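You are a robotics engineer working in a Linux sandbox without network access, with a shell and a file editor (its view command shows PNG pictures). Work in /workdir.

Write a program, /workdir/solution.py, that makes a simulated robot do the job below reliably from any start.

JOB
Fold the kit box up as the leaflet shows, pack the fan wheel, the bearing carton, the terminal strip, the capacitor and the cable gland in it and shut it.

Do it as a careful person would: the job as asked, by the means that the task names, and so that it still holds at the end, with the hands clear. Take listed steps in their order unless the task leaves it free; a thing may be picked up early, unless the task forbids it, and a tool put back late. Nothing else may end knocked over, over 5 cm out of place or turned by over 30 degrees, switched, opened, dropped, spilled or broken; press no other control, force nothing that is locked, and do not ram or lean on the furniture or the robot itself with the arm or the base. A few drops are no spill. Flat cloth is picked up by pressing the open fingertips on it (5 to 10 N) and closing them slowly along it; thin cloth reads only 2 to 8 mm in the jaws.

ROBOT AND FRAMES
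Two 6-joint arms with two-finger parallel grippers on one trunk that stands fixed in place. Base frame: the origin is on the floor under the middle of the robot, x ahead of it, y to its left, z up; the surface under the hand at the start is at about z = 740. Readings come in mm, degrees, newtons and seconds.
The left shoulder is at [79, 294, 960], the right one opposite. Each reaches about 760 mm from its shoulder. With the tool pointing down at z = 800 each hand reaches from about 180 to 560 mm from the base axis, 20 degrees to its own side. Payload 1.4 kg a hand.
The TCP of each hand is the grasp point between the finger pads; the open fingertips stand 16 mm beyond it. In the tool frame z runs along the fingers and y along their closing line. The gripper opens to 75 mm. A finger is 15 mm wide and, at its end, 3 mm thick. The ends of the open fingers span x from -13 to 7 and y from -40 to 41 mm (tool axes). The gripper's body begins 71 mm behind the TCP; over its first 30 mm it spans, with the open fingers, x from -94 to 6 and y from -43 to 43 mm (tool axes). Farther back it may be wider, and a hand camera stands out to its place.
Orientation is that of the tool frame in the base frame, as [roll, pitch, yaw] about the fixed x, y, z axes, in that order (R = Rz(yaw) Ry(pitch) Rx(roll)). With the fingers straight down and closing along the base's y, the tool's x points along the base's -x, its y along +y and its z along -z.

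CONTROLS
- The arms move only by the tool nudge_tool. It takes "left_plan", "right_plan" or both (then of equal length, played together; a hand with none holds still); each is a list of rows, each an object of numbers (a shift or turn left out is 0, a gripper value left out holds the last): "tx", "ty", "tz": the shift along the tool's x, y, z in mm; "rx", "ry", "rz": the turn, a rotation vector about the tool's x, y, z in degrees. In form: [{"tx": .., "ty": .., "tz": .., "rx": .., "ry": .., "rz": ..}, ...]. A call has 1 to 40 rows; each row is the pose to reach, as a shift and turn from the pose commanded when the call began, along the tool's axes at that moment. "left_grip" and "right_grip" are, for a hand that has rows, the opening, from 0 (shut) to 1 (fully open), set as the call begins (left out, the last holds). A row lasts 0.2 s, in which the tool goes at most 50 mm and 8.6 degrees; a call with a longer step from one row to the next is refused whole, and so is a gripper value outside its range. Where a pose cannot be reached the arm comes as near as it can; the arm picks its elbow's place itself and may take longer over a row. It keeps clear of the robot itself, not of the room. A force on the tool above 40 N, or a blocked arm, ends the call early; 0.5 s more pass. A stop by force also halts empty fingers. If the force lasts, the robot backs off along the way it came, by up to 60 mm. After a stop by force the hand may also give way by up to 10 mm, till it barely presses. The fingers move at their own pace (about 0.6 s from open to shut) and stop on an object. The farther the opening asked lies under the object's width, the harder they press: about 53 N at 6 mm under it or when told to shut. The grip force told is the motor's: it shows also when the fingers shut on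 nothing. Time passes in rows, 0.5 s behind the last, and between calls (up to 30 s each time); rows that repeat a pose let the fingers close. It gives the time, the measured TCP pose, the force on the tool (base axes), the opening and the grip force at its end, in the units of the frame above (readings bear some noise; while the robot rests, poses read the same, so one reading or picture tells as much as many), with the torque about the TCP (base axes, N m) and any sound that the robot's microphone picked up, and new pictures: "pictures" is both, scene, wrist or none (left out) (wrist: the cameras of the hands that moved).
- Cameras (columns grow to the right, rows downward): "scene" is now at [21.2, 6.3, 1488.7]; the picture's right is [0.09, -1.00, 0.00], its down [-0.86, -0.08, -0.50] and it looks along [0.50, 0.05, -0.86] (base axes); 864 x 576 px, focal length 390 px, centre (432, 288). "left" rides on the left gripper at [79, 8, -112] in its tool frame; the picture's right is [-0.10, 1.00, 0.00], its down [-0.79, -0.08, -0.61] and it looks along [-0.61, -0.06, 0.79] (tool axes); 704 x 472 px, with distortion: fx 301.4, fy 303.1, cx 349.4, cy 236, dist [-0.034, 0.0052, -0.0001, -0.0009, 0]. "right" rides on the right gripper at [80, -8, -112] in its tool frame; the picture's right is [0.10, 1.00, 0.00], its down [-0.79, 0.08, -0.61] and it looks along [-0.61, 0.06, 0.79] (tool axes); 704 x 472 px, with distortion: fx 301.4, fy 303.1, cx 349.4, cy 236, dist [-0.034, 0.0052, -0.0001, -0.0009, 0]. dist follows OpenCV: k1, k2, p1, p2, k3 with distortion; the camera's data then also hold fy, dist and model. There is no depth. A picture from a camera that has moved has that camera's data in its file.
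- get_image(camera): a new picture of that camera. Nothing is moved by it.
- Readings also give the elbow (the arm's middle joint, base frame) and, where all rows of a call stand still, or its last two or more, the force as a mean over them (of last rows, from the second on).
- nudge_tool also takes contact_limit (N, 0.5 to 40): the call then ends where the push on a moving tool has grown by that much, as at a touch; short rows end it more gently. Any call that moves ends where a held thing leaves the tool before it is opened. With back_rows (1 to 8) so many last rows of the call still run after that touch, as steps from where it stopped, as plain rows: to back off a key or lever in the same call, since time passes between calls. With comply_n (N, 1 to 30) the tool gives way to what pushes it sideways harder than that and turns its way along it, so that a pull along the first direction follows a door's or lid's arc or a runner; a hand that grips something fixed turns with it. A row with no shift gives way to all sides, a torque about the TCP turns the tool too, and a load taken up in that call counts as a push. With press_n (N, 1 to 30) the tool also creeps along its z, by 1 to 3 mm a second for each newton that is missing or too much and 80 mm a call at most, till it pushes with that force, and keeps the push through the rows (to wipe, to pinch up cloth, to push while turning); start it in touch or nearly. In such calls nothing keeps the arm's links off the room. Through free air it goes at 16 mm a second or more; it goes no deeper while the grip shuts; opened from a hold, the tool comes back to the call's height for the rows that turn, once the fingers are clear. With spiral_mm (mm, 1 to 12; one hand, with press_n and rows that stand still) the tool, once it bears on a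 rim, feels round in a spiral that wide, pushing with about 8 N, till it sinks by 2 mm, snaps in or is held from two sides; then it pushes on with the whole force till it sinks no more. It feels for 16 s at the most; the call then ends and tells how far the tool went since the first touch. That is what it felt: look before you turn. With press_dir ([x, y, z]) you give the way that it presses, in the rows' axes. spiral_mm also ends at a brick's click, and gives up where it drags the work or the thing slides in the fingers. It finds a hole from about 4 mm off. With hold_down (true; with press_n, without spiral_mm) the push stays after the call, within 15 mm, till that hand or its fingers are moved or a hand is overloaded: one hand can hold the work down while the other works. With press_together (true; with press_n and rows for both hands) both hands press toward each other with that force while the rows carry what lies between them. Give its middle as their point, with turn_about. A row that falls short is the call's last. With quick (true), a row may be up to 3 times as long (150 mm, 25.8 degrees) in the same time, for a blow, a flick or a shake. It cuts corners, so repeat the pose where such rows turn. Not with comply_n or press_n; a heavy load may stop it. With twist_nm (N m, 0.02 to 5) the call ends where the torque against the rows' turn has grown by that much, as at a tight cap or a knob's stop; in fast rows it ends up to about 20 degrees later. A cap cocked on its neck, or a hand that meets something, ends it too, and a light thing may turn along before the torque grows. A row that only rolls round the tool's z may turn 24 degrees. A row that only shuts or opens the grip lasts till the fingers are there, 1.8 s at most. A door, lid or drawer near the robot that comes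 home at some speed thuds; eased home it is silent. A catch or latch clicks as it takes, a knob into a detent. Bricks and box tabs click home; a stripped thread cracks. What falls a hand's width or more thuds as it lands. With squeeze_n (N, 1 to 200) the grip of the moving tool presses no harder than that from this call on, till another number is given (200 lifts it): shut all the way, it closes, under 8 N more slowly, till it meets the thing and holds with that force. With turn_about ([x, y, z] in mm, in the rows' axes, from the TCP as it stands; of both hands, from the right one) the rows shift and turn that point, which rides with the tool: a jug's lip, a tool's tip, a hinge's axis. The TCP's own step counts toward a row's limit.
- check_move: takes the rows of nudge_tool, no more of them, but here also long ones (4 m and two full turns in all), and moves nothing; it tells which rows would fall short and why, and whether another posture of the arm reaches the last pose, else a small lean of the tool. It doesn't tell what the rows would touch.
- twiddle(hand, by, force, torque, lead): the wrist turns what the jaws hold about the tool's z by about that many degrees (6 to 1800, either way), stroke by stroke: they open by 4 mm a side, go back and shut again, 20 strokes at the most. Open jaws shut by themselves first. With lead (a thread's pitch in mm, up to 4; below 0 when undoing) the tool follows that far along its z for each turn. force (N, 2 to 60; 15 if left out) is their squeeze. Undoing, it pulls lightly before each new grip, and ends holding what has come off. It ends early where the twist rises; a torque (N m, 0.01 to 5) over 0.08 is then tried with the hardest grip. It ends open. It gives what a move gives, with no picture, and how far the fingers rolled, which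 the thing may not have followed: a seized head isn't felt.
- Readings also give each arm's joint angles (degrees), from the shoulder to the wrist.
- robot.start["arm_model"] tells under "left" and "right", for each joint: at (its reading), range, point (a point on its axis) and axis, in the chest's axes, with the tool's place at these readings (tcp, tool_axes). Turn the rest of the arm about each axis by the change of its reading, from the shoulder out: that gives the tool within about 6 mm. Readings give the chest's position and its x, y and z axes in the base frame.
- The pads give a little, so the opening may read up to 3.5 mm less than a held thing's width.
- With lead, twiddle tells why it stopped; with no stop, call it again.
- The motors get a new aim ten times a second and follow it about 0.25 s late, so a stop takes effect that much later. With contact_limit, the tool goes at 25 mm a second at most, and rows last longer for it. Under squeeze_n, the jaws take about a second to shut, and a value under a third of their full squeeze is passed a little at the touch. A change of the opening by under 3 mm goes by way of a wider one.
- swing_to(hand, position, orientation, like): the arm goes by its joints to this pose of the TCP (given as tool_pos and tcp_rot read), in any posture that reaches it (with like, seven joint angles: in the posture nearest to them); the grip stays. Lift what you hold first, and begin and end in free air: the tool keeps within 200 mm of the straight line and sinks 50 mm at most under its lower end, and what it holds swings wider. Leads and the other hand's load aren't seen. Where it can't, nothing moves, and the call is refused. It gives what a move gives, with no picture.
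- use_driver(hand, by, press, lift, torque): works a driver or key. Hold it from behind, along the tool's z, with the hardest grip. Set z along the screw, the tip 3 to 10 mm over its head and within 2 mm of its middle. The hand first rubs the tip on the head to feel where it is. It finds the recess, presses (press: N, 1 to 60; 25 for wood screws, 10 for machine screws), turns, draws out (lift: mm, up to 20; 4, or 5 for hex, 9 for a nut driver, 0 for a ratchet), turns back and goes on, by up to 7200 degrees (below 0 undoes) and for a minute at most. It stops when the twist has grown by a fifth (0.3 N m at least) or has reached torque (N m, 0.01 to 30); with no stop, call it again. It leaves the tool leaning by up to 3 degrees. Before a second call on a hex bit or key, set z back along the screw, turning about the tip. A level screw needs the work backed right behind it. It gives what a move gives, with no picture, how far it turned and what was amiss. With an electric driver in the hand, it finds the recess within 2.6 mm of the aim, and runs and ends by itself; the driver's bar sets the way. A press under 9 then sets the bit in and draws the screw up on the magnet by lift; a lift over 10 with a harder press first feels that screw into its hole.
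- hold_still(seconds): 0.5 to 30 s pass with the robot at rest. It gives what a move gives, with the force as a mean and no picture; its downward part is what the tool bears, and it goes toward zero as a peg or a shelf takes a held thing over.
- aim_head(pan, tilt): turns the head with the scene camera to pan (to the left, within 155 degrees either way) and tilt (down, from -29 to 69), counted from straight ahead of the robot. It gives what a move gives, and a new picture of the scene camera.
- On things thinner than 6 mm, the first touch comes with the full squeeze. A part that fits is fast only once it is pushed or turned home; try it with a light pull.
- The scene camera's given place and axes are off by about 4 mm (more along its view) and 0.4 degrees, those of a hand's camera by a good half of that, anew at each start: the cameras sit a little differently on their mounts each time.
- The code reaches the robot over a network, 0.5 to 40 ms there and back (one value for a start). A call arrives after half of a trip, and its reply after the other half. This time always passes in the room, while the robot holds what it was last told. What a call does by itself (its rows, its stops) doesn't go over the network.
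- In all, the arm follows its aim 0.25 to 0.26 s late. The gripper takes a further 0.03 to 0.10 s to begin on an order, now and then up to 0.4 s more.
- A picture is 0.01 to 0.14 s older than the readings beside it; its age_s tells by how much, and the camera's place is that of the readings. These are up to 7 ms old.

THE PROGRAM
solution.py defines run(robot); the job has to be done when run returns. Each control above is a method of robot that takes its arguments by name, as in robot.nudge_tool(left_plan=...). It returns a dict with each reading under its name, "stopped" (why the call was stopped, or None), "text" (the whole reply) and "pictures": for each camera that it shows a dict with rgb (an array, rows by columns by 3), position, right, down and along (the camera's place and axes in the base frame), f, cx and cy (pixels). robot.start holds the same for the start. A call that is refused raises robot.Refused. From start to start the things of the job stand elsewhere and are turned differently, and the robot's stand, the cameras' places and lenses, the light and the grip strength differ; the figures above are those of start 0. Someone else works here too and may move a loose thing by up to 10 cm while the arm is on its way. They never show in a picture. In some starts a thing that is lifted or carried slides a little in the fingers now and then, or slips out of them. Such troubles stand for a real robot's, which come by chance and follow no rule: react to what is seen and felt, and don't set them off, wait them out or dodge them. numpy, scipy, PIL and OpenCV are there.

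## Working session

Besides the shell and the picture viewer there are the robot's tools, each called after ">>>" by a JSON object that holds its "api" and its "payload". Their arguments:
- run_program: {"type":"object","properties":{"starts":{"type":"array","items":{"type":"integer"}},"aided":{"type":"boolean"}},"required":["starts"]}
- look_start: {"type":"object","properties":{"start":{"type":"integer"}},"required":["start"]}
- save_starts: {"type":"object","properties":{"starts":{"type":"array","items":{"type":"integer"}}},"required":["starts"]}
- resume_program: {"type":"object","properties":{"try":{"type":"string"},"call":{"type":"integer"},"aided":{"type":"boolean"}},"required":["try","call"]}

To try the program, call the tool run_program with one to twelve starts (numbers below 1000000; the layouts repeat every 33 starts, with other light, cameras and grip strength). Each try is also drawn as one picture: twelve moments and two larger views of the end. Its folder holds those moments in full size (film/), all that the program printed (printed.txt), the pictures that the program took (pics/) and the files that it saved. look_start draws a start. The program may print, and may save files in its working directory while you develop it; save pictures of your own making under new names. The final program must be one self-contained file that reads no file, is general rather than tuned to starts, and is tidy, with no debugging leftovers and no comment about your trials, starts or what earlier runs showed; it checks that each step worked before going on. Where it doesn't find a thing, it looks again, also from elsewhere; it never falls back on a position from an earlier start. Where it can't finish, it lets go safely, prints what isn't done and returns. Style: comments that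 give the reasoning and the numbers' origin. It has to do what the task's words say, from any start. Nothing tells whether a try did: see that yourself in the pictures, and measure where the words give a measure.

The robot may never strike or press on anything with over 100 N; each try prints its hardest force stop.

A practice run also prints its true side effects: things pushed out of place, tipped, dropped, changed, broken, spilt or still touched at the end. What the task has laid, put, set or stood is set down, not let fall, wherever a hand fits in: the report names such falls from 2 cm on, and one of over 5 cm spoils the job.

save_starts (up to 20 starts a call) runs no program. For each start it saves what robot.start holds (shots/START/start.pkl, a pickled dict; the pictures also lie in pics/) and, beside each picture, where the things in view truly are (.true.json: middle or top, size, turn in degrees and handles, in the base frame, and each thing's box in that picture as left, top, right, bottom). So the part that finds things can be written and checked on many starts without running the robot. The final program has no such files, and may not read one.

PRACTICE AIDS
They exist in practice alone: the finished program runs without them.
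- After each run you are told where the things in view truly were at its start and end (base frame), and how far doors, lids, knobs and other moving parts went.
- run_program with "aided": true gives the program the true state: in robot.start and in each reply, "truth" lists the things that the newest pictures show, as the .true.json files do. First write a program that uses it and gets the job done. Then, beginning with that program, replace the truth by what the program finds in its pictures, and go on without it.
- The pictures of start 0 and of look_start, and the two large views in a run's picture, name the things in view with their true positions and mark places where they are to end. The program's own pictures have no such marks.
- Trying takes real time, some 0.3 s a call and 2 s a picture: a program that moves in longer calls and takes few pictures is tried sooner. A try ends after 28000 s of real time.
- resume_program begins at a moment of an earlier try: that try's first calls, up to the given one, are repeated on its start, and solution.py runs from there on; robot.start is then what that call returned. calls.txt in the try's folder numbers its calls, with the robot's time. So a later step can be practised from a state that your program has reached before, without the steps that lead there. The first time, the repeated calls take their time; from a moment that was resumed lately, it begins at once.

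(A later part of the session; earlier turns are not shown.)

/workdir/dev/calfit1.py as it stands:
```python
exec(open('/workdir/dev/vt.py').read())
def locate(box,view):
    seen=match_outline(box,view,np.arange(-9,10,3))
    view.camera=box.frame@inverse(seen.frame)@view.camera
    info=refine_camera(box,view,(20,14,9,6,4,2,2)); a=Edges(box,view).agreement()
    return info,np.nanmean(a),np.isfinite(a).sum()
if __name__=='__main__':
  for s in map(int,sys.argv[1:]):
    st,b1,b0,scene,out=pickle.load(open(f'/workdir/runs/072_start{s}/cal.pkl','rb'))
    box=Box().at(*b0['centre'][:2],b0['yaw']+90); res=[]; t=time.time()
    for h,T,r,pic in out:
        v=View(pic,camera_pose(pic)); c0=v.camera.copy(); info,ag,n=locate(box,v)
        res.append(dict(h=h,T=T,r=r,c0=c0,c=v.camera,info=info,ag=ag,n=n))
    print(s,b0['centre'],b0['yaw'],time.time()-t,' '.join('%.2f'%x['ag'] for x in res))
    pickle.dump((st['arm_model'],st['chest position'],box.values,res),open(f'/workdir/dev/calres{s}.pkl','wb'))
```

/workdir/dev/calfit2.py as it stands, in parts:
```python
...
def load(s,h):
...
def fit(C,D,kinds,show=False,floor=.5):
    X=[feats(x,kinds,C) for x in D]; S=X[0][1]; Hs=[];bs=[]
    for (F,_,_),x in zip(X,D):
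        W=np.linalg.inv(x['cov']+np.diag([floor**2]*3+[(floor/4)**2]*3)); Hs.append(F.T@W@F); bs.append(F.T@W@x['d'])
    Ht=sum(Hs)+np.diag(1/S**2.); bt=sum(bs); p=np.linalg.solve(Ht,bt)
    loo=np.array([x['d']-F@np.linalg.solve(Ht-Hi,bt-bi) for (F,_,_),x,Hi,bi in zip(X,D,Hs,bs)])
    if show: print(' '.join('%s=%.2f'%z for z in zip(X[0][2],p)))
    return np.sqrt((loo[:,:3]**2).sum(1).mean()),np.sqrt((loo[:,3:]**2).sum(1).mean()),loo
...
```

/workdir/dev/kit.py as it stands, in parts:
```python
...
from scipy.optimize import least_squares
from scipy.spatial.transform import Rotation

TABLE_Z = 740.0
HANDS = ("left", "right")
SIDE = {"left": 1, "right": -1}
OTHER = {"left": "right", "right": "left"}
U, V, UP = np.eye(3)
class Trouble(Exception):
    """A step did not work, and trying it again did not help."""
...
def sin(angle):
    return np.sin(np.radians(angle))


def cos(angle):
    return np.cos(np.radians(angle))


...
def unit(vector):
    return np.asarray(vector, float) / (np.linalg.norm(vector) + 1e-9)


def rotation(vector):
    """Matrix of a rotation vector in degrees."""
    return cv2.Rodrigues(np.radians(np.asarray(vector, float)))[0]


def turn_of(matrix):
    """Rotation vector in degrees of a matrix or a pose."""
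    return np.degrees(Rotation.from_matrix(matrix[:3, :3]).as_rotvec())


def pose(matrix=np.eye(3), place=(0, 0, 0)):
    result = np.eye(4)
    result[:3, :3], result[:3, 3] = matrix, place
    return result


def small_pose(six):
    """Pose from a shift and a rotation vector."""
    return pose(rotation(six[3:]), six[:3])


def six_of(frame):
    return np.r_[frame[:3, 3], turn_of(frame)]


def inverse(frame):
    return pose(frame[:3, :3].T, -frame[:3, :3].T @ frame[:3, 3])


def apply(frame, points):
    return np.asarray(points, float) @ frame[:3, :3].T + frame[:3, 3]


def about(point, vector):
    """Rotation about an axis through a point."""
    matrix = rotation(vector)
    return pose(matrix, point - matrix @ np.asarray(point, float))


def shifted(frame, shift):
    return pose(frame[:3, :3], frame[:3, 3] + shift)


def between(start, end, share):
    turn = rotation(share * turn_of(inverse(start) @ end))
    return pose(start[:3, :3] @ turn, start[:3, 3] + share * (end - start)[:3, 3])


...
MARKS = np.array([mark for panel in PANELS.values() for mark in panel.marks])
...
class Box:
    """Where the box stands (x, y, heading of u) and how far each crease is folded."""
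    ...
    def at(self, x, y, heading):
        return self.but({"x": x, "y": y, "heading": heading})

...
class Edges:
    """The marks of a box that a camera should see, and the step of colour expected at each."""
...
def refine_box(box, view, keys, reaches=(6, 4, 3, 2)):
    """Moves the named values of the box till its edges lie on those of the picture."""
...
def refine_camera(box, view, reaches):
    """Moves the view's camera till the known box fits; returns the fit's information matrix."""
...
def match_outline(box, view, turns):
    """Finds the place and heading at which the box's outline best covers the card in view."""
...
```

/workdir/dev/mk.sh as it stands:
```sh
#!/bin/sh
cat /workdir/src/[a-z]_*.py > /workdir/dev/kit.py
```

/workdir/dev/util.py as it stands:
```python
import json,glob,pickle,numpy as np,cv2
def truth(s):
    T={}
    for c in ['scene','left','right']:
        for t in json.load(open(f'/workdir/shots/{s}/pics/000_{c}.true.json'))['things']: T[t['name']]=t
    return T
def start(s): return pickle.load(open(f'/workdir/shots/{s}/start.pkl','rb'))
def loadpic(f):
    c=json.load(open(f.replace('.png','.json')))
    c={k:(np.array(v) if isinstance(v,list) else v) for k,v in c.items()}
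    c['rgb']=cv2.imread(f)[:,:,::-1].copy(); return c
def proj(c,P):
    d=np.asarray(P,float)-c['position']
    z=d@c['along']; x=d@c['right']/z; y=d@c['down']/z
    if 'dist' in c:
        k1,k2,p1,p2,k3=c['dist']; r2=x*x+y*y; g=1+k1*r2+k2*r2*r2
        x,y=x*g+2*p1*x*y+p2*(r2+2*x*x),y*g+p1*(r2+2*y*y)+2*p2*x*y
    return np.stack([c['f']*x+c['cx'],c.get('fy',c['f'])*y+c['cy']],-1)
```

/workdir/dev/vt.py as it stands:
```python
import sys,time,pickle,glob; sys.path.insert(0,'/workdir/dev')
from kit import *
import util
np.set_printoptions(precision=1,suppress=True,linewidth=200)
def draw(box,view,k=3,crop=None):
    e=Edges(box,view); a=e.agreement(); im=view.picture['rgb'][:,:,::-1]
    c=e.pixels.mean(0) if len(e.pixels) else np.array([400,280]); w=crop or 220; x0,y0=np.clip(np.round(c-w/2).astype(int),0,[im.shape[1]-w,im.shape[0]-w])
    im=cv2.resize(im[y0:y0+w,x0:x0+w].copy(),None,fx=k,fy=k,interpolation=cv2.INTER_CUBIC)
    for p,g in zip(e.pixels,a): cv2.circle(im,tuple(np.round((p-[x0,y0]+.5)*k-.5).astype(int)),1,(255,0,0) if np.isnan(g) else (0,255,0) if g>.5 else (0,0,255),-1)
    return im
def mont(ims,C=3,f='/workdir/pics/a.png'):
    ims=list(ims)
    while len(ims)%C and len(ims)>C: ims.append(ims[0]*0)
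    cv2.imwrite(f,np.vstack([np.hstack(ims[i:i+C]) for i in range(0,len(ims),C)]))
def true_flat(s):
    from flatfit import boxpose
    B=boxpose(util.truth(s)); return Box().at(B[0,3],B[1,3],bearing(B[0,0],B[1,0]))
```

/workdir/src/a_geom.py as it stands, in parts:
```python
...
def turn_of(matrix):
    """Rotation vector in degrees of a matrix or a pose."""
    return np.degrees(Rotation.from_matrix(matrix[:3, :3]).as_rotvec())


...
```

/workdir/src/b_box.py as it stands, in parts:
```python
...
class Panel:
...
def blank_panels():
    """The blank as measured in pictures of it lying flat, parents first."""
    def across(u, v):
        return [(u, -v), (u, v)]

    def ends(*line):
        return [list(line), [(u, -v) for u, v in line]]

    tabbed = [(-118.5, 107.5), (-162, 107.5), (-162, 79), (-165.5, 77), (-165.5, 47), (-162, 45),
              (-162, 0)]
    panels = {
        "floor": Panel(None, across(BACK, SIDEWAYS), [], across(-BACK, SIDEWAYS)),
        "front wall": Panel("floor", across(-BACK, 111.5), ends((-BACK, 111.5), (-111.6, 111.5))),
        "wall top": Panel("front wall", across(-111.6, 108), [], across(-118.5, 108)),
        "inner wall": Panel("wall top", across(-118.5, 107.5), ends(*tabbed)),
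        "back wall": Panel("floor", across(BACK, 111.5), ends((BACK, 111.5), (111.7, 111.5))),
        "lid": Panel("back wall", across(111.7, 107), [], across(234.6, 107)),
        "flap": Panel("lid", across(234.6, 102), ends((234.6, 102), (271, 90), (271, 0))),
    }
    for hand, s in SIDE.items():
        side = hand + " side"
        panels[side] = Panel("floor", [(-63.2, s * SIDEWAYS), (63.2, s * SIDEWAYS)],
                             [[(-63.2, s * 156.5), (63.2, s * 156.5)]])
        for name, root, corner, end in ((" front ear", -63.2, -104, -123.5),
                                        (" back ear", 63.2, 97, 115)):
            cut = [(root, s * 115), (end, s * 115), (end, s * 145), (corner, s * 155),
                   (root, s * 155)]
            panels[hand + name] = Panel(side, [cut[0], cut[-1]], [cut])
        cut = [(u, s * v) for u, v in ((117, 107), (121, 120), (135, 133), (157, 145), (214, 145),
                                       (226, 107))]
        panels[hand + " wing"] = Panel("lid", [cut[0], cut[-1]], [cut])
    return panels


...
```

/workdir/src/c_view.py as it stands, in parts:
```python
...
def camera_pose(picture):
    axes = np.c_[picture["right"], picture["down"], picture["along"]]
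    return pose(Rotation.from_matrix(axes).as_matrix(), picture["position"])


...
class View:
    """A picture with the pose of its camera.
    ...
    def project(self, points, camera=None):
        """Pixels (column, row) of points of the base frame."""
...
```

View /workdir/pics/a.png

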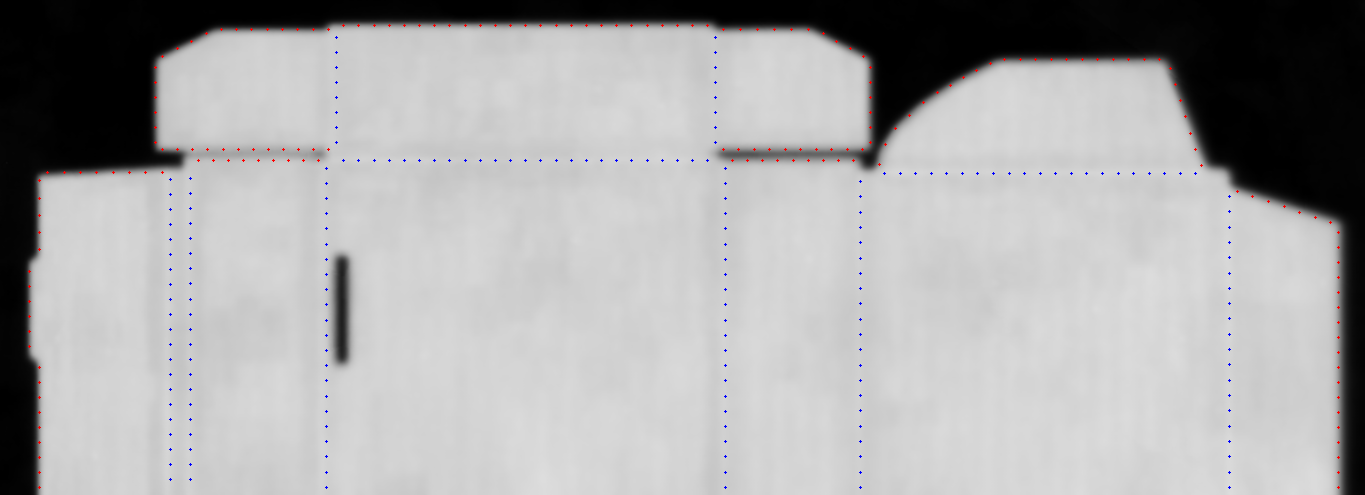

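```bash
cd /workdir; python - <<'E'
import re
s=open('src/b_box.py').read()
s=s.replace("""[(-118.5, 107.5), (-162, 107.5), (-162, 79), (-165.5, 77), (-165.5, 47), (-162, 45),
              (-162, 0)]""","""[(-118.5, 108.8), (-162.2, 106.5), (-162.2, 79), (-165.3, 77), (-165.3, 47),
              (-162.2, 45), (-162.2, 0)]""").replace('across(-118.5, 107.5), ends','across(-118.5, 108.8), ends').replace("(226, 107))]","(227.3, 107))]").replace("across(234.6, 102), ends((234.6, 102), (271, 90), (271, 0))","across(234.6, 102.5),\n                      ends((234.6, 102.5), (271.3, 90.4), (271.3, 0))")
open('src/b_box.py','w').write(s)
E
sh dev/mk.sh; cd dev; (python calfit1.py 2 24 13 & python calfit1.py 29 8; wait) >/dev/null
cat > t.py <<'E'
from calfit2 import *
np.set_printoptions(precision=2)
Z=[]
for s in (2,24,13,29,8):
  for h in HANDS:
    C,D=load(s,h); kinds='off base tool flex'.split()
    for it in range(3):
        a,b,loo=fit(C,D,kinds); n=np.linalg.norm(loo[:,:3],axis=1); D=[x for x,k in zip(D,n) if k<max(7,.6*n.max())]
    a,b,loo=fit(C,D,kinds); sd=np.array([np.sqrt(np.trace(x['cov'][:3,:3])) for x in D]); o=np.argsort(sd); n=np.linalg.norm(loo[:,:3],axis=1)
    # residual in the best-determined directions only
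    z=[]
    for x,r in zip(D,loo):
        Sc=np.diag([1,1,1,3,3,3.]); w,v=np.linalg.eigh(Sc@x['cov']@Sc); z.append(np.r_[np.sqrt(w),abs(v.T@Sc@r)])
    z=np.array(z); print(s,h,len(D),'%.1f %.2f'%(a,b),'best half %.1f worst %.1f'%(np.sqrt((n[o[:len(o)//2]]**2).mean()),np.sqrt((n[o[len(o)//2:]]**2).mean())),np.median(z[:,:6],0),np.sqrt((z[:,6:]**2).mean(0)), '%.1f %.2f'%fit(C,D,kinds+['lag'])[:2])
E
python t.py
```

```text
2 left 30 2.4 0.51 best half 1.9 worst 2.9 [0.03 0.04 0.09 0.12 0.25 0.53] [0.9  0.83 0.56 0.9  1.01 2.16] 2.2 0.51
2 right 28 2.3 0.45 best half 1.8 worst 2.8 [0.03 0.05 0.09 0.12 0.35 0.66] [0.75 0.77 0.62 0.92 1.08 1.94] 2.2 0.44
24 left 30 2.5 0.47 best half 1.8 worst 3.1 [0.03 0.04 0.1  0.13 0.29 0.55] [0.69 0.69 0.5  0.9  0.99 2.33] 2.4 0.45
24 right 30 2.3 0.52 best half 1.8 worst 2.7 [0.03 0.05 0.09 0.14 0.37 0.86] [0.65 0.76 0.69 0.94 1.15 1.99] 2.2 0.49
13 left 25 2.7 0.51 best half 2.1 worst 3.2 [0.03 0.05 0.09 0.15 0.36 0.65] [1.15 1.22 0.72 1.43 1.22 1.63] 2.6 0.52
13 right 30 2.6 0.61 best half 2.9 worst 2.2 [0.04 0.05 0.09 0.12 0.31 0.68] [1.11 1.22 1.33 1.15 1.19 1.66] 2.4 0.61
29 left 30 2.5 0.40 best half 1.8 worst 3.0 [0.03 0.04 0.09 0.12 0.26 0.56] [0.7  0.75 0.72 0.66 1.05 2.16] 2.4 0.42
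29 right 25 2.6 0.52 best half 1.8 worst 3.1 [0.03 0.05 0.11 0.14 0.3  0.67] [0.67 0.85 0.71 0.72 0.88 2.44] 2.4 0.50
8 left 18 2.6 0.51 best half 1.9 worst 3.1 [0.03 0.05 0.1  0.13 0.28 0.53] [1.16 1.36 0.9  1.01 1.21 1.54] 2.6 0.58
8 right 29 2.4 0.46 best half 1.9 worst 2.8 [0.03 0.05 0.09 0.12 0.39 0.66] [0.88 0.7  1.03 0.94 1.36 1.6 ] 2.4 0.45
```

```bash
cd /workdir/dev; cat > t.py <<'E'
from calfit2 import *
np.set_printoptions(precision=1)
ims=[]
for h in HANDS:
  for s in (2,24,13,29,8):
    st,b1,b0,scene,out=pickle.load(open(f'/workdir/runs/072_start{s}/cal.pkl','rb')); P=[o[3] for o in out if o[0]==h]; pic=P[0]
    g=np.median([p['rgb'].mean(2) for p in P[:12]],0).astype('float32'); v=View(pic,camera_pose(pic))
    M=pose(Rot.from_euler('xyz',st[h+'_tcp_rot'],degrees=True).as_matrix(),st[h+'_tool_pos']); mount=inverse(M)@camera_pose(st['pictures'][h]); v.camera=mount
    tips=[]; G=st[h+'_grip_width']
    for sg in (-1,1):
        p=v.project(np.array([0,sg*(G/2+1.5),16.])); c=np.round(p).astype(int); w=cv2.resize(g[c[1]-25:c[1]+25,c[0]-25:c[0]+25],None,fx=4,fy=4,interpolation=cv2.INTER_CUBIC)
        m=w<(np.percentile(w,5)+np.median(w))/2; r=np.nonzero(m.any(1))[0][0]; cc=np.nonzero(m[r+4])[0].mean(); t=np.array([cc,r])/4-.375+c-25; tips.append(t)
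        if s in(2,24): ims.append(cv2.circle(cv2.cvtColor(np.clip(w*1.5,0,255).astype('uint8'),8),(int(cc),int(r)),2,(0,0,255)))
    r=least_squares(lambda d:(v.project(np.array([[0,-G/2-1.5,16],[0,G/2+1.5,16]])+d)-tips).ravel(),np.zeros(3))
    C,D=load(s,h); kinds='off base tool flex'.split()
    for x in D: x['cov']=x['cov']*9
    for it in range(3):
        a,b,loo=fit(C,D,kinds); n=np.linalg.norm(loo[:,:3],axis=1); D=[x for x,k in zip(D,n) if k<max(7,.6*n.max())]
    import io,contextlib; f=io.StringIO()
    with contextlib.redirect_stdout(f): fit(C,D,kinds,True)
    print(s,h,'tips',r.x,'%.1f'%abs(r.fun).max(),'calib',*[w[3:] for w in f.getvalue().split() if w[:2]=='tt'],'|',*[w[3:] for w in f.getvalue().split() if w[0]=='f'],'|',*[w[3:] for w in f.getvalue().split() if w[0]=='o'])
mont(ims,8)
E
python t.py
```

```text
2 left tips [ 2.9 -1.3 -2.4] 0.2 calib 4.51 0.94 1.82 | 0.00 -0.02 0.28 1.07 1.46 0.31 =0.00 =0.16 | -1.51 0.51 0.31 0.61 -2.26 -0.34
24 left tips [ 6.1 -0.7  2.2] 0.4 calib 1.30 0.76 -3.97 | 0.00 0.08 0.09 0.77 1.36 0.52 =0.00 =0.12 | -0.05 0.72 -0.11 -1.16 -0.31 -1.01
13 left tips [2.3 1.2 1.7] 0.0 calib 4.66 -0.68 -2.66 | 0.00 0.25 -0.61 1.35 1.68 0.67 =0.00 =-0.20 | 0.34 0.31 0.88 -1.67 0.97 -0.90
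29 left tips [ 4.3  1.  -1.8] 0.1 calib 2.46 -0.13 -0.68 | 0.00 0.10 -0.25 1.39 2.01 0.80 =0.00 =0.31 | -1.06 -0.11 0.42 -1.48 -3.66 -0.14
8 left tips [ 7.8 -0.1 -1.6] 0.2 calib -0.98 -0.57 1.03 | 0.00 -0.34 0.87 0.80 0.84 -0.12 =0.00 =0.34 | -2.04 1.81 -1.30 4.34 -1.60 -1.03
2 right tips [ 8.5 -1.6 -4. ] 0.2 calib -0.78 0.44 2.22 | 0.00 0.45 -0.99 2.45 1.27 -1.17 =0.00 =-0.10 | 0.40 -0.15 0.91 -0.53 1.58 4.34
24 right tips [ 4.1 -1.9  1.6] 0.3 calib 2.46 1.48 -3.03 | 0.00 0.27 -0.61 2.00 1.55 -0.89 =0.00 =0.27 | 1.11 -0.43 0.43 -2.63 1.53 2.53
13 right tips [ 6.7  1.  -3.8] 0.3 calib -0.46 -1.02 2.24 | 0.00 0.64 -1.49 3.34 2.06 -0.06 =0.00 =-0.23 | -0.08 -0.11 0.62 -0.62 -0.93 -1.74
29 right tips [10.8 -2.8 -5.2] 0.0 calib -2.90 2.83 2.05 | 0.00 0.38 -0.52 1.54 1.12 0.01 =0.00 =-0.29 | -0.01 0.09 0.30 -2.92 -1.74 0.15
8 right tips [2.3 1.  1. ] 0.0 calib 4.44 -1.42 -3.79 | 0.00 -0.29 -0.08 1.76 1.16 0.62 =0.00 =0.51 | 0.01 0.70 -0.64 -1.11 -0.96 -1.64
```

View /workdir/pics/a.png

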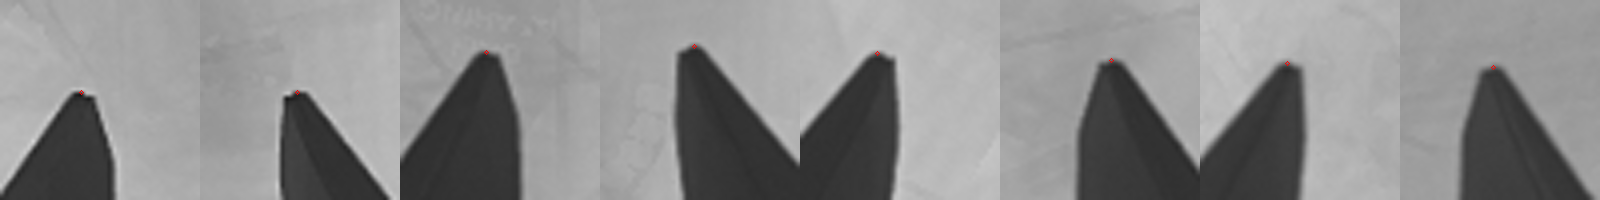

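```bash
cd /workdir; cat > src/d_arm.py <<'E'
# ---------------------------------------------------------------------------------- the arms

FINGERTIPS = pose(place=(0, 0, 16))         # the program's tool frame, seen from the TCP
JAW = 75.0
JOINTS = [0, 1, 3, 4, 5, 6]                 # the third of the seven readings never moves
STIFFNESS = np.array([80, 80, 80, 10, 10, 10.0])    # N m / rad, from presses on the table
LAG = np.array([0.0, 0.0, 0.0, 0.0, 0.0, 0.0])      # degrees that friction keeps a joint behind
ELBOW_UP = np.array([20, 20, 90, 70, 90, 0.0])      # where the search for joint angles begins


class Aim:
    """Where the fingertips are to be, and the force and torque (N mm) they are to exert there."""

    def __init__(self, frame, force=(0, 0, 0), torque=(0, 0, 0)):
        self.frame, self.load = frame, np.array([force, torque], float)

    def moved(self, motion):
        return Aim(motion @ self.frame, *self.load @ motion[:3, :3].T)

    def pushing(self, force):
        return Aim(self.frame, force)

    def raised(self, height):
        return Aim(shifted(self.frame, height * UP))

    def towards(self, other, share):
        return Aim(between(self.frame, other.frame, share),
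                   *(self.load + share * (other.load - self.load)))


def pointing(place, fingers, camera_side, force=(0, 0, 0), torque=(0, 0, 0)):
    """Aim with the fingers along one direction and the hand's camera towards another."""
    z = unit(fingers)
    x = unit(camera_side - z * (z @ camera_side))
    return Aim(pose(np.c_[x, np.cross(z, x), z], place), force, torque)


class Arm:
    """The robot's own model of an arm, and how the real arm differs from it.

    The errors are: six joint zeros, the sag of four joints under the hand's weight, the arm's
    foot as the scene camera would place it, and the seat of the hand's camera.
    """

    USUAL = np.r_[np.zeros(6), 0.1, 0, 0.5, 0.5, np.zeros(12)]
    SPREAD = np.r_[1, 1, 1, 2.5, 2.5, 2.5, 0.1, 0.1, 0.2, 0.2,
                   10, 10, 2, 0.2, 0.2, 0.8, 3, 3, 3, 0.3, 0.3, 0.3]

    def __init__(self, model, chest):
        self.zero, self.limits = np.array(model["at"])[JOINTS], np.array(model["range"])[JOINTS]
        self.points = np.array(model["point"])[JOINTS] + chest
        self.axes = np.array([unit(axis) for axis in np.array(model["axis"])[JOINTS]])
        axes = Rotation.from_matrix(np.transpose(model["tool_axes"])).as_matrix()
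        self.tool = pose(axes, np.add(model["tcp"], chest)) @ FINGERTIPS
        self.errors = self.USUAL.copy()

    def forward(self, angles):
        """The fingertips' pose as the robot reckons it, and the joints' points and axes."""
        frame, points, axes = np.eye(4), np.zeros((6, 3)), np.zeros((6, 3))
        for i, turn in enumerate(angles - self.zero):
            points[i], axes[i] = apply(frame, self.points[i]), frame[:3, :3] @ self.axes[i]
            frame = frame @ about(self.points[i], self.axes[i] * turn)
        return frame @ self.tool, points, axes

    def true_pose(self, angles, errors=None):
        errors = self.errors if errors is None else errors
        frame, points, axes = self.forward(angles)
        weight_at = apply(frame, [0, 0, -106])
        lever = -np.cross(axes, weight_at - points)[1:5, 2] / 100
        bent = angles + errors[:6] + np.r_[0, errors[6:10] * lever, 0]
        foot = about([420, 0, TABLE_Z], errors[13:16])
        return shifted(foot, errors[10:13]) @ self.forward(bent)[0]

    def solve(self, goal, angles=ELBOW_UP, true=True):
        """Joint readings at which the fingertips are at the goal, and by how much they miss."""
        for _ in range(30):
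            frame, points, axes = self.forward(angles)
            reached = self.true_pose(angles) if true else frame
            miss = np.r_[(goal - reached)[:3, 3], 3.5 * turn_of(goal @ inverse(reached))]
            if np.linalg.norm(miss) < 0.1:
                break
            slopes = np.c_[np.radians(np.cross(axes, frame[:3, 3] - points)), 3.5 * axes].T
            step = np.linalg.solve(slopes.T @ slopes + 0.02 * np.eye(6), slopes.T @ miss)
            angles = np.clip(angles + step * min(1, 30 / abs(step).max()), *self.limits.T)
        return angles, np.linalg.norm(miss)

    def room(self, goal):
        """Degrees left to the nearest joint limit or the stretched elbow; below 0 out of reach."""
        angles, miss = self.solve(goal)
        if miss > 1:
            return -miss
        return min((angles - self.limits[:, 0]).min(), (self.limits[:, 1] - angles).min(),
                   angles[2] - 20)

    def yielding(self, angles, load):
        """How far each joint's command must lie ahead for the fingertips to exert a load."""
        frame, points, axes = self.forward(angles)
        torques = np.cross(axes, frame[:3, 3] - points) @ load[0] + axes @ load[1]
        return np.degrees(torques / 1000 / STIFFNESS)


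class Hand:
    """One hand.  Its aims are given in the rig's work frame, which is mostly that of the box."""

    def __init__(self, rig, name, start):
        self.rig, self.name, self.side = rig, name, SIDE[name]
        self.arm = Arm(start["arm_model"][name], start["chest position"])
        self.mount = inverse(self.read_pose) @ camera_pose(start["pictures"][name])
        self.resync()

    def reading(self, key):
        return self.rig.readings[f"{self.name}_{key}"]

    @property
    def other(self):
        return self.rig.hands[OTHER[self.name]]

    @property
    def jaw(self):
        return self.reading("grip_width")

    @property
    def read_pose(self):
        matrix = Rotation.from_euler("xyz", self.reading("tcp_rot"), degrees=True).as_matrix()
        return pose(matrix, self.reading("tool_pos")) @ FINGERTIPS

    @property
    def angles(self):
        """The joint readings, made finer with the pose reading."""
        return self.arm.solve(self.read_pose, np.array(self.reading("joint angles"))[JOINTS],
                              true=False)[0]

    @property
    def now(self):
        """Where the fingertips truly are, in the work frame."""
        return inverse(self.rig.frame) @ self.arm.true_pose(self.angles)

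    @property
    def aim(self):
        return self.goal.moved(inverse(self.rig.frame))

    def camera(self, angles, errors=None):
        errors = self.arm.errors if errors is None else errors
        return self.arm.true_pose(angles, errors) @ small_pose(errors[16:]) @ self.mount

    def resync(self):
        """Takes the arm as it stands for what was commanded."""
        self.posture, self.command, self.drift = self.angles, self.read_pose, np.zeros(6)
        self.goal = Aim(self.arm.true_pose(self.posture))

    def next_command(self, goal):
        """The pose to command so that the arm comes to rest at a goal in the base frame."""
        posture, miss = self.arm.solve(goal.frame, self.posture)
        if miss > 25:
            raise Trouble(f"the {self.name} hand cannot reach")
        self.drift = np.clip(self.drift + 2 * (posture - self.posture), -LAG, LAG)
        self.posture, self.goal = posture, goal
        ahead = posture + self.drift + self.arm.yielding(posture, goal.load)
        return self.arm.forward(np.clip(ahead, *(self.arm.limits + [1, -1]).T))[0]

    def go(self, *aims, **options):
        self.rig.move({self: aims}, **options)

    def swing(self, aim):
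        """Goes to an aim by the joints, through free air."""
        goal = Aim(self.rig.frame @ aim.frame)
        posture, miss = self.arm.solve(goal.frame)
        if miss > 25:
            raise Trouble(f"the {self.name} hand cannot reach")
        command = self.arm.forward(np.clip(posture, *(self.arm.limits + [1, -1]).T))[0]
        tcp = command @ inverse(FINGERTIPS)
        self.rig.call("swing_to", hand=self.name, position=tcp[:3, 3].tolist(),
                      orientation=Rotation.from_matrix(tcp[:3, :3]).as_euler("xyz", True).tolist(),
                      like=np.insert(posture, 2, 0).tolist())
        self.goal, self.posture, self.command, self.drift = goal, posture, command, np.zeros(6)

    def park(self):
        """To its own side, out of the scene camera's way."""
        aim = pointing([300, 480 * self.side, 964], -UP, -U)
        if np.linalg.norm(self.goal.frame - aim.frame) > 1:
            self.swing(aim.moved(inverse(self.rig.frame)))

    def look(self):
        self.rig.call("nudge_tool", pictures="wrist", **{f"{self.name}_plan": [{}]})
        return View(self.rig.readings["pictures"][self.name], self.camera(self.angles))


class Rig:
    """The robot, its latest readings and its two hands."""

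    def __init__(self, robot):
        self.robot, self.readings, self.frame = robot, dict(robot.start), np.eye(4)
        self.hands = {name: Hand(self, name, robot.start) for name in HANDS}
        self.left, self.right = self.hands.values()
        self.camera_error = np.eye(4)

    def call(self, control, **arguments):
        try:
            reply = getattr(self.robot, control)(**arguments)
        except self.robot.Refused as refusal:
            raise Trouble(f"{control} was refused: {refusal}") from None
        self.readings.update(reply)
        short = [key for key in reply if "out of reach" in key]
        if reply.get("stopped") or short:
            for hand in self.hands.values():
                if f"{hand.name}_plan" in arguments or arguments.get("hand") == hand.name:
                    hand.resync()
            raise Trouble(reply.get("stopped") or short[0])

    def move(self, paths, speed=40, turn=5, push=3, grip=None, squeeze=None):
        """Takes the hands through their aims, in step with each other.

        A row goes as far as `speed` (mm/s) allows, turns by `turn` degrees and changes the force
        by `push` newtons at the most.  `grip` is an opening in mm for the first hand.
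        """
        legs = max(map(len, paths.values()))
        paths = {hand: [hand.goal] + [aims[min(i, len(aims) - 1)].moved(self.frame)
                                      for i in range(legs)] for hand, aims in paths.items()}
        commands = {hand: [hand.command] for hand in paths}
        for leg in range(legs):
            count = 1
            for a, b in (path[leg:leg + 2] for path in paths.values()):
                count = max(count, np.linalg.norm((b.frame - a.frame)[:3, 3]) / (0.2 * speed),
                            np.linalg.norm(turn_of(inverse(a.frame) @ b.frame)) / turn,
                            np.linalg.norm((b.load - a.load) * [[1], [0.012]]) / push)
            for share in np.linspace(0, 1, int(np.ceil(count - 1e-6)) + 1)[1:]:
                self.add_rows(commands, {hand: hand.next_command(path[leg].towards(path[leg + 1], share))
                                         for hand, path in paths.items()})
        options = {} if squeeze is None else {"squeeze_n": squeeze}
        if grip is not None:
            options[f"{next(iter(paths)).name}_grip"] = grip / JAW
        for first in range(1, len(next(iter(commands.values()))), 40):
            for hand, poses in commands.items():
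                begin, poses = FINGERTIPS @ inverse(hand.command), poses[first:first + 40]
                options[f"{hand.name}_plan"] = [
                    dict(zip(("tx", "ty", "tz", "rx", "ry", "rz"),
                             six_of(begin @ frame @ inverse(FINGERTIPS)).tolist())) for frame in poses]
                hand.command = poses[-1]
            self.call("nudge_tool", **options)

    @staticmethod
    def add_rows(commands, ends):
        """Adds one row for each hand, or more where one would pass the robot's 50 mm or 8.6 degrees."""
        steps = [six_of(inverse(commands[hand][-1]) @ end) for hand, end in ends.items()]
        count = 1 + int(max(max(np.linalg.norm(s[:3]) / 46, np.linalg.norm(s[3:]) / 8.4)
                            for s in steps))
        for hand, end in ends.items():
            commands[hand] += [between(commands[hand][-1], end, (i + 1) / count) for i in range(count)]

    def wait(self, seconds):
        self.call("hold_still", seconds=seconds)

    def look(self):
        self.call("get_image", camera="scene")
        picture = self.readings["pictures"]["scene"]
        return View(picture, camera_pose(picture) @ self.camera_error)

E
cat > src/e_calib.py <<'E'
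# ---------------------------------------------------------------------------------- calibration
# The readings put a hand up to 15 mm and 5 degrees from where it is, too far for 3 mm card.  The
# flat blank is a target of known shape, so each hand takes pictures of it in a dozen postures.

def scene_camera_error(box, view):
    """The scene camera's error as far as the blank shows it, weighed against the given spread."""
    given = view.camera
    information = refine_camera(box, view, (3, 2, 2))
    prior = np.diag(1 / np.square([4, 4, 6, 0.4, 0.4, 0.4]))
    return small_pose(np.linalg.solve(information + prior,
                                      information @ six_of(inverse(given) @ view.camera)))


def calibration_aims(hand, box, count=12):
    """Postures within easy reach, unlike each other, in which the hand's camera sees the blank."""
    marks = apply(box.frame, MARKS[MARKS[:, 6] > 0, :3])
    middle, candidates = apply(box.frame, [50, 0, 0]), []
    for share in Halton(6, scramble=False).random(500):
        lean = rotation(60 * share[0] * np.array([cos(360 * share[1]), sin(360 * share[1]), 0]))
        yaw = 300 * share[2] - 150
        place = [250 + 220 * share[3], middle[1] + hand.side * (380 * share[4] - 100),
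                 TABLE_Z + 110 + 70 * share[5]]
        aim = pointing(place, lean @ -UP, lean @ [-cos(yaw), -sin(yaw), 0])
        camera, wrist = aim.frame @ hand.mount, apply(aim.frame, [0, 0, -216])
        seen = apply(inverse(camera), marks)
        seen = seen[seen[:, 2] > 0, :2] / seen[seen[:, 2] > 0, 2:]
        # The hand itself fills the picture's lower middle.
        seen = seen[(abs(seen) < [1.1, 0.72]).all(1) & ((seen[:, 1] < 0) | (abs(seen[:, 0]) > 0.75))]
        if (len(seen) > 110 and np.linalg.eigvalsh(np.cov(seen.T))[0] > 0.025
                and 200 < wrist[0] < 480 and hand.side * wrist[1] > -100
                and camera[2, 3] > TABLE_Z + 130 and hand.arm.room(aim.frame) > 10):
            candidates.append((len(seen), hand.arm.solve(aim.frame)[0], aim))
    chosen = sorted(candidates, key=lambda c: c[0])[-1:]
    while len(chosen) < min(count, len(candidates)):
        chosen.append(max(candidates, key=lambda c: min(np.linalg.norm(
            (c[1] - other[1]) * [2, 2, 2, 1, 1, 0.6]) for other in chosen)))
    return [aim for _, _, aim in chosen]


def sight_blank(box, view, rough):
    """The camera's pose from one picture with its information matrix, or None if unsure."""
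    if rough:
        seen = match_outline(box, view, np.arange(-9, 10, 3))
        view.camera = box.frame @ inverse(seen.frame) @ view.camera
    information = refine_camera(box, view, (20, 14, 9, 6, 4, 2, 2) if rough else (9, 6, 4, 2, 2))
    agreement = Edges(box, view).agreement()
    if np.isfinite(agreement).sum() > 60 and np.nanmean(agreement) > 0.7:
        return view.camera, information
    return None


def fingertip_pixels(hand, views):
    """Where the two open fingertips show; over many pictures the background averages out."""
    grey = np.median([view.picture["rgb"].mean(2) for view in views], 0).astype("float32")
    # The corner of each finger that shows uppermost, fitted over many calibrations.
    corners = np.array([[7.0, side * (hand.jaw / 2 + 1.5), -1.7] for side in (-1, 1)])
    pixels = []
    for column, row in np.round(views[0].project(corners, hand.mount)).astype(int):
        patch = cv2.resize(grey[row - 25:row + 25, column - 25:column + 25], None, fx=4, fy=4,
                           interpolation=cv2.INTER_CUBIC)
        finger = patch < (np.percentile(patch, 5) + np.median(patch)) / 2
        top = min(finger.any(1).argmax(), len(finger) - 5)
        across = np.average(np.arange(200), weights=finger[top + 4] + 1e-9)
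        pixels.append(np.array([across, top]) / 4 - 0.375 + [column - 25, row - 25])
    return corners, np.array(pixels)


def fit_arm(hand, sightings, tips=None):
    """Sets the arm's errors to those that explain the sightings; returns each one's miss."""
    slack = np.diag(np.square([0.7, 0.7, 0.7, 0.2, 0.2, 0.2]))      # play in the joints
    whitening = [np.linalg.cholesky(np.linalg.inv(slack + 3 * np.linalg.pinv(information))).T
                 for _, _, information in sightings]

    def misses(errors):
        return np.array([white @ six_of(inverse(hand.camera(angles, errors)) @ camera)
                         for white, (angles, camera, _) in zip(whitening, sightings)])

    def all_misses(errors):
        each = misses(errors)
        each /= (1 + (each ** 2).sum(1, keepdims=True) / 40) ** 0.4      # tames a wrong sighting
        parts = [each.ravel(), (errors - Arm.USUAL) / Arm.SPREAD]
        if tips:
            view, corners, pixels = tips
            off = view.project(corners, small_pose(errors[16:]) @ hand.mount) - pixels
            parts.append(3 * np.arctan(off.ravel() / 2))
        return np.concatenate(parts)

    hand.arm.errors = least_squares(all_misses, hand.arm.errors, x_scale=Arm.SPREAD,
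                                    diff_step=None, max_nfev=8, ftol=1e-3).x
    return np.linalg.norm(misses(hand.arm.errors), axis=1)


def calibrate(hand, box):
    hand.rig.frame, hand.arm.errors = np.eye(4), Arm.USUAL.copy()
    shots, sightings = [], []
    for aim in calibration_aims(hand, box):
        try:
            hand.swing(aim)
        except Trouble:
            continue
        shots.append((hand.look(), hand.angles))
        sighting = sight_blank(box, shots[-1][0], rough=True)
        if sighting:
            sightings.append((shots[-1][1], *sighting))
            if len(sightings) in (1, 3):            # an early guess guides the later pictures
                fit_arm(hand, sightings)
    if len(sightings) < 4:
        raise Trouble(f"the {hand.name} camera does not find the blank")
    views = [view for view, _ in shots]
    tips = views[0], *fingertip_pixels(hand, views)
    fit_arm(hand, sightings, tips)
    sightings = []
    for view, angles in shots:
        view.camera = hand.camera(angles)
        sighting = sight_blank(box, view, rough=False)
        if sighting:
            sightings.append((angles, *sighting))
    if len(sightings) < 6 or (fit_arm(hand, sightings, tips) < 6).sum() < 6:
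        raise Trouble(f"the {hand.name} camera's pictures do not agree")
    hand.resync()
    hand.park()

E
sed -i 's/^from scipy.spatial.transform import Rotation/&\nfrom scipy.stats.qmc import Halton/' src/a_geom.py; sed -i 's/diff_step=None, //' src/e_calib.py; sh dev/mk.sh
cat > solution.py <<'E'
import sys; sys.path.insert(0,'/workdir/dev')
import kit,pickle,time
from kit import *
np.set_printoptions(precision=1,suppress=True,linewidth=200)
def run(robot):
    rig=Rig(robot); rig.left.park(); rig.right.park(); rig.call('aim_head',pan=0,tilt=58); v=rig.look()
    box=refine_box(match_outline(Box().at(400,0,0),v,np.arange(0,360,4)),v,['x','y','heading']); rig.camera_error=scene_camera_error(box,v); print([round(box[k],1) for k in Box.KEYS[:3]],six_of(rig.camera_error))
    fa=kit.fit_arm
    def spy(*a):
        r=fa(*a); spy.r=r; spy.a=a; return r
    kit.fit_arm=spy; log=[]; rng=np.random.default_rng(0)
    for h in rig.hands.values():
        t=time.time(); calibrate(h,box); print(h.name,'%.0fs'%(time.time()-t),spy.r,h.arm.errors); log.append((spy.a[1],h.arm.errors))
    L=[]
    P=lambda h:pointing([340+rng.uniform(-50,50),h.side*200+rng.uniform(-50,50),900+rng.uniform(-40,40)],-UP+np.r_[rng.uniform(-.25,.25,2),0],-U+V*rng.uniform(-.4,.4))
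    for h in rig.hands.values(): h.swing(P(h))
    for i in range(24):
        q0={h:h.posture for h in rig.hands.values()}; sp=(25,120)[i%2]
        rig.move({h:[h.aim.towards(P(h),(.4,1)[i%2])] for h in rig.hands.values()},speed=sp,turn=(2,7)[i%2])
        for h in rig.hands.values(): L.append(np.r_[h.side,sp,h.posture-q0[h],h.posture-h.angles,(h.aim.frame-h.now)[:3,3]])
    pickle.dump((log,np.array(L)),open('lag.pkl','wb'))
E
python - <<'E'
import sys; sys.path.insert(0,'/workdir/dev')
exec(open('/workdir/dev/vt.py').read())
class R: pass
for s in (2,9,13,31,6):
    r=R(); r.start=util.start(s); rig=Rig(r); t=time.time(); print(s,[len(calibration_aims(h,true_flat(s),40)) for h in rig.hands.values()],time.time()-t)
E
```

```text
2 [40, 40] 10.542495727539062
9 [40, 40] 9.477441787719727
13 [40, 40] 9.607399940490723
31 [40, 40] 9.728357791900635
6 [40, 40] 8.444711923599243
```

```bash
cd /workdir; python - <<'E'
s=open('src/d_arm.py').read()
s=s.replace("""        frame, points, axes = np.eye(4), np.zeros((6, 3)), np.zeros((6, 3))
        for i, turn in enumerate(angles - self.zero):
            points[i], axes[i] = apply(frame, self.points[i]), frame[:3, :3] @ self.axes[i]
            frame = frame @ about(self.points[i], self.axes[i] * turn)
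        return frame @ self.tool, points, axes
""","""        turn = (angles - self.zero)[:, None, None]
        links = np.eye(4) + sin(turn) * self.twists + (1 - cos(turn)) * self.twists @ self.twists
        for i in range(1, 6):
            links[i] = links[i - 1] @ links[i]
        points = np.einsum("nij,nj->ni", links[:, :3, :3], self.points) + links[:, :3, 3]
        return links[5] @ self.tool, points, np.einsum("nij,nj->ni", links[:, :3, :3], self.axes)
""").replace("""        axes = Rotation.from_matrix(np.transpose(model""","""        self.twists = np.zeros((6, 4, 4))
        self.twists[:, :3, :3] = np.cross(np.eye(3), self.axes[:, None])
        self.twists[:, :3, 3] = np.cross(self.points, self.axes)
        axes = Rotation.from_matrix(np.transpose(model""")
open('src/d_arm.py','w').write(s)
s=open('src/a_geom.py').read()
s=s.replace("""    return np.degrees(Rotation.from_matrix(matrix[:3, :3]).as_rotvec())
""","""    return np.degrees(cv2.Rodrigues(matrix[:3, :3].copy())[0].ravel())
""")
open('src/a_geom.py','w').write(s)
E
sed -i 's/random(500)/random(350)/' src/e_calib.py; sh dev/mk.sh; python - <<'E'
import sys; sys.path.insert(0,'/workdir/dev')
exec(open('/workdir/dev/vt.py').read())
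class R: pass
r=R(); r.start=util.start(9); rig=Rig(r); t=time.time(); print([len(calibration_aims(h,true_flat(9),40)) for h in rig.hands.values()],time.time()-t)
h=rig.left; print(six_of(inverse(h.read_pose)@h.arm.forward(np.array(h.reading('joint angles'))[JOINTS])[0]), turn_of(rotation([0,0,1e-3]))*1e3,turn_of(rotation([0,0,1e-4]))*1e4)
E
```

```text
[40, 40] 2.997776508331299
[-0.   0.2  0.1 -0.  -0.1  0.1] [0. 0. 1.] [0. 0. 0.]
```

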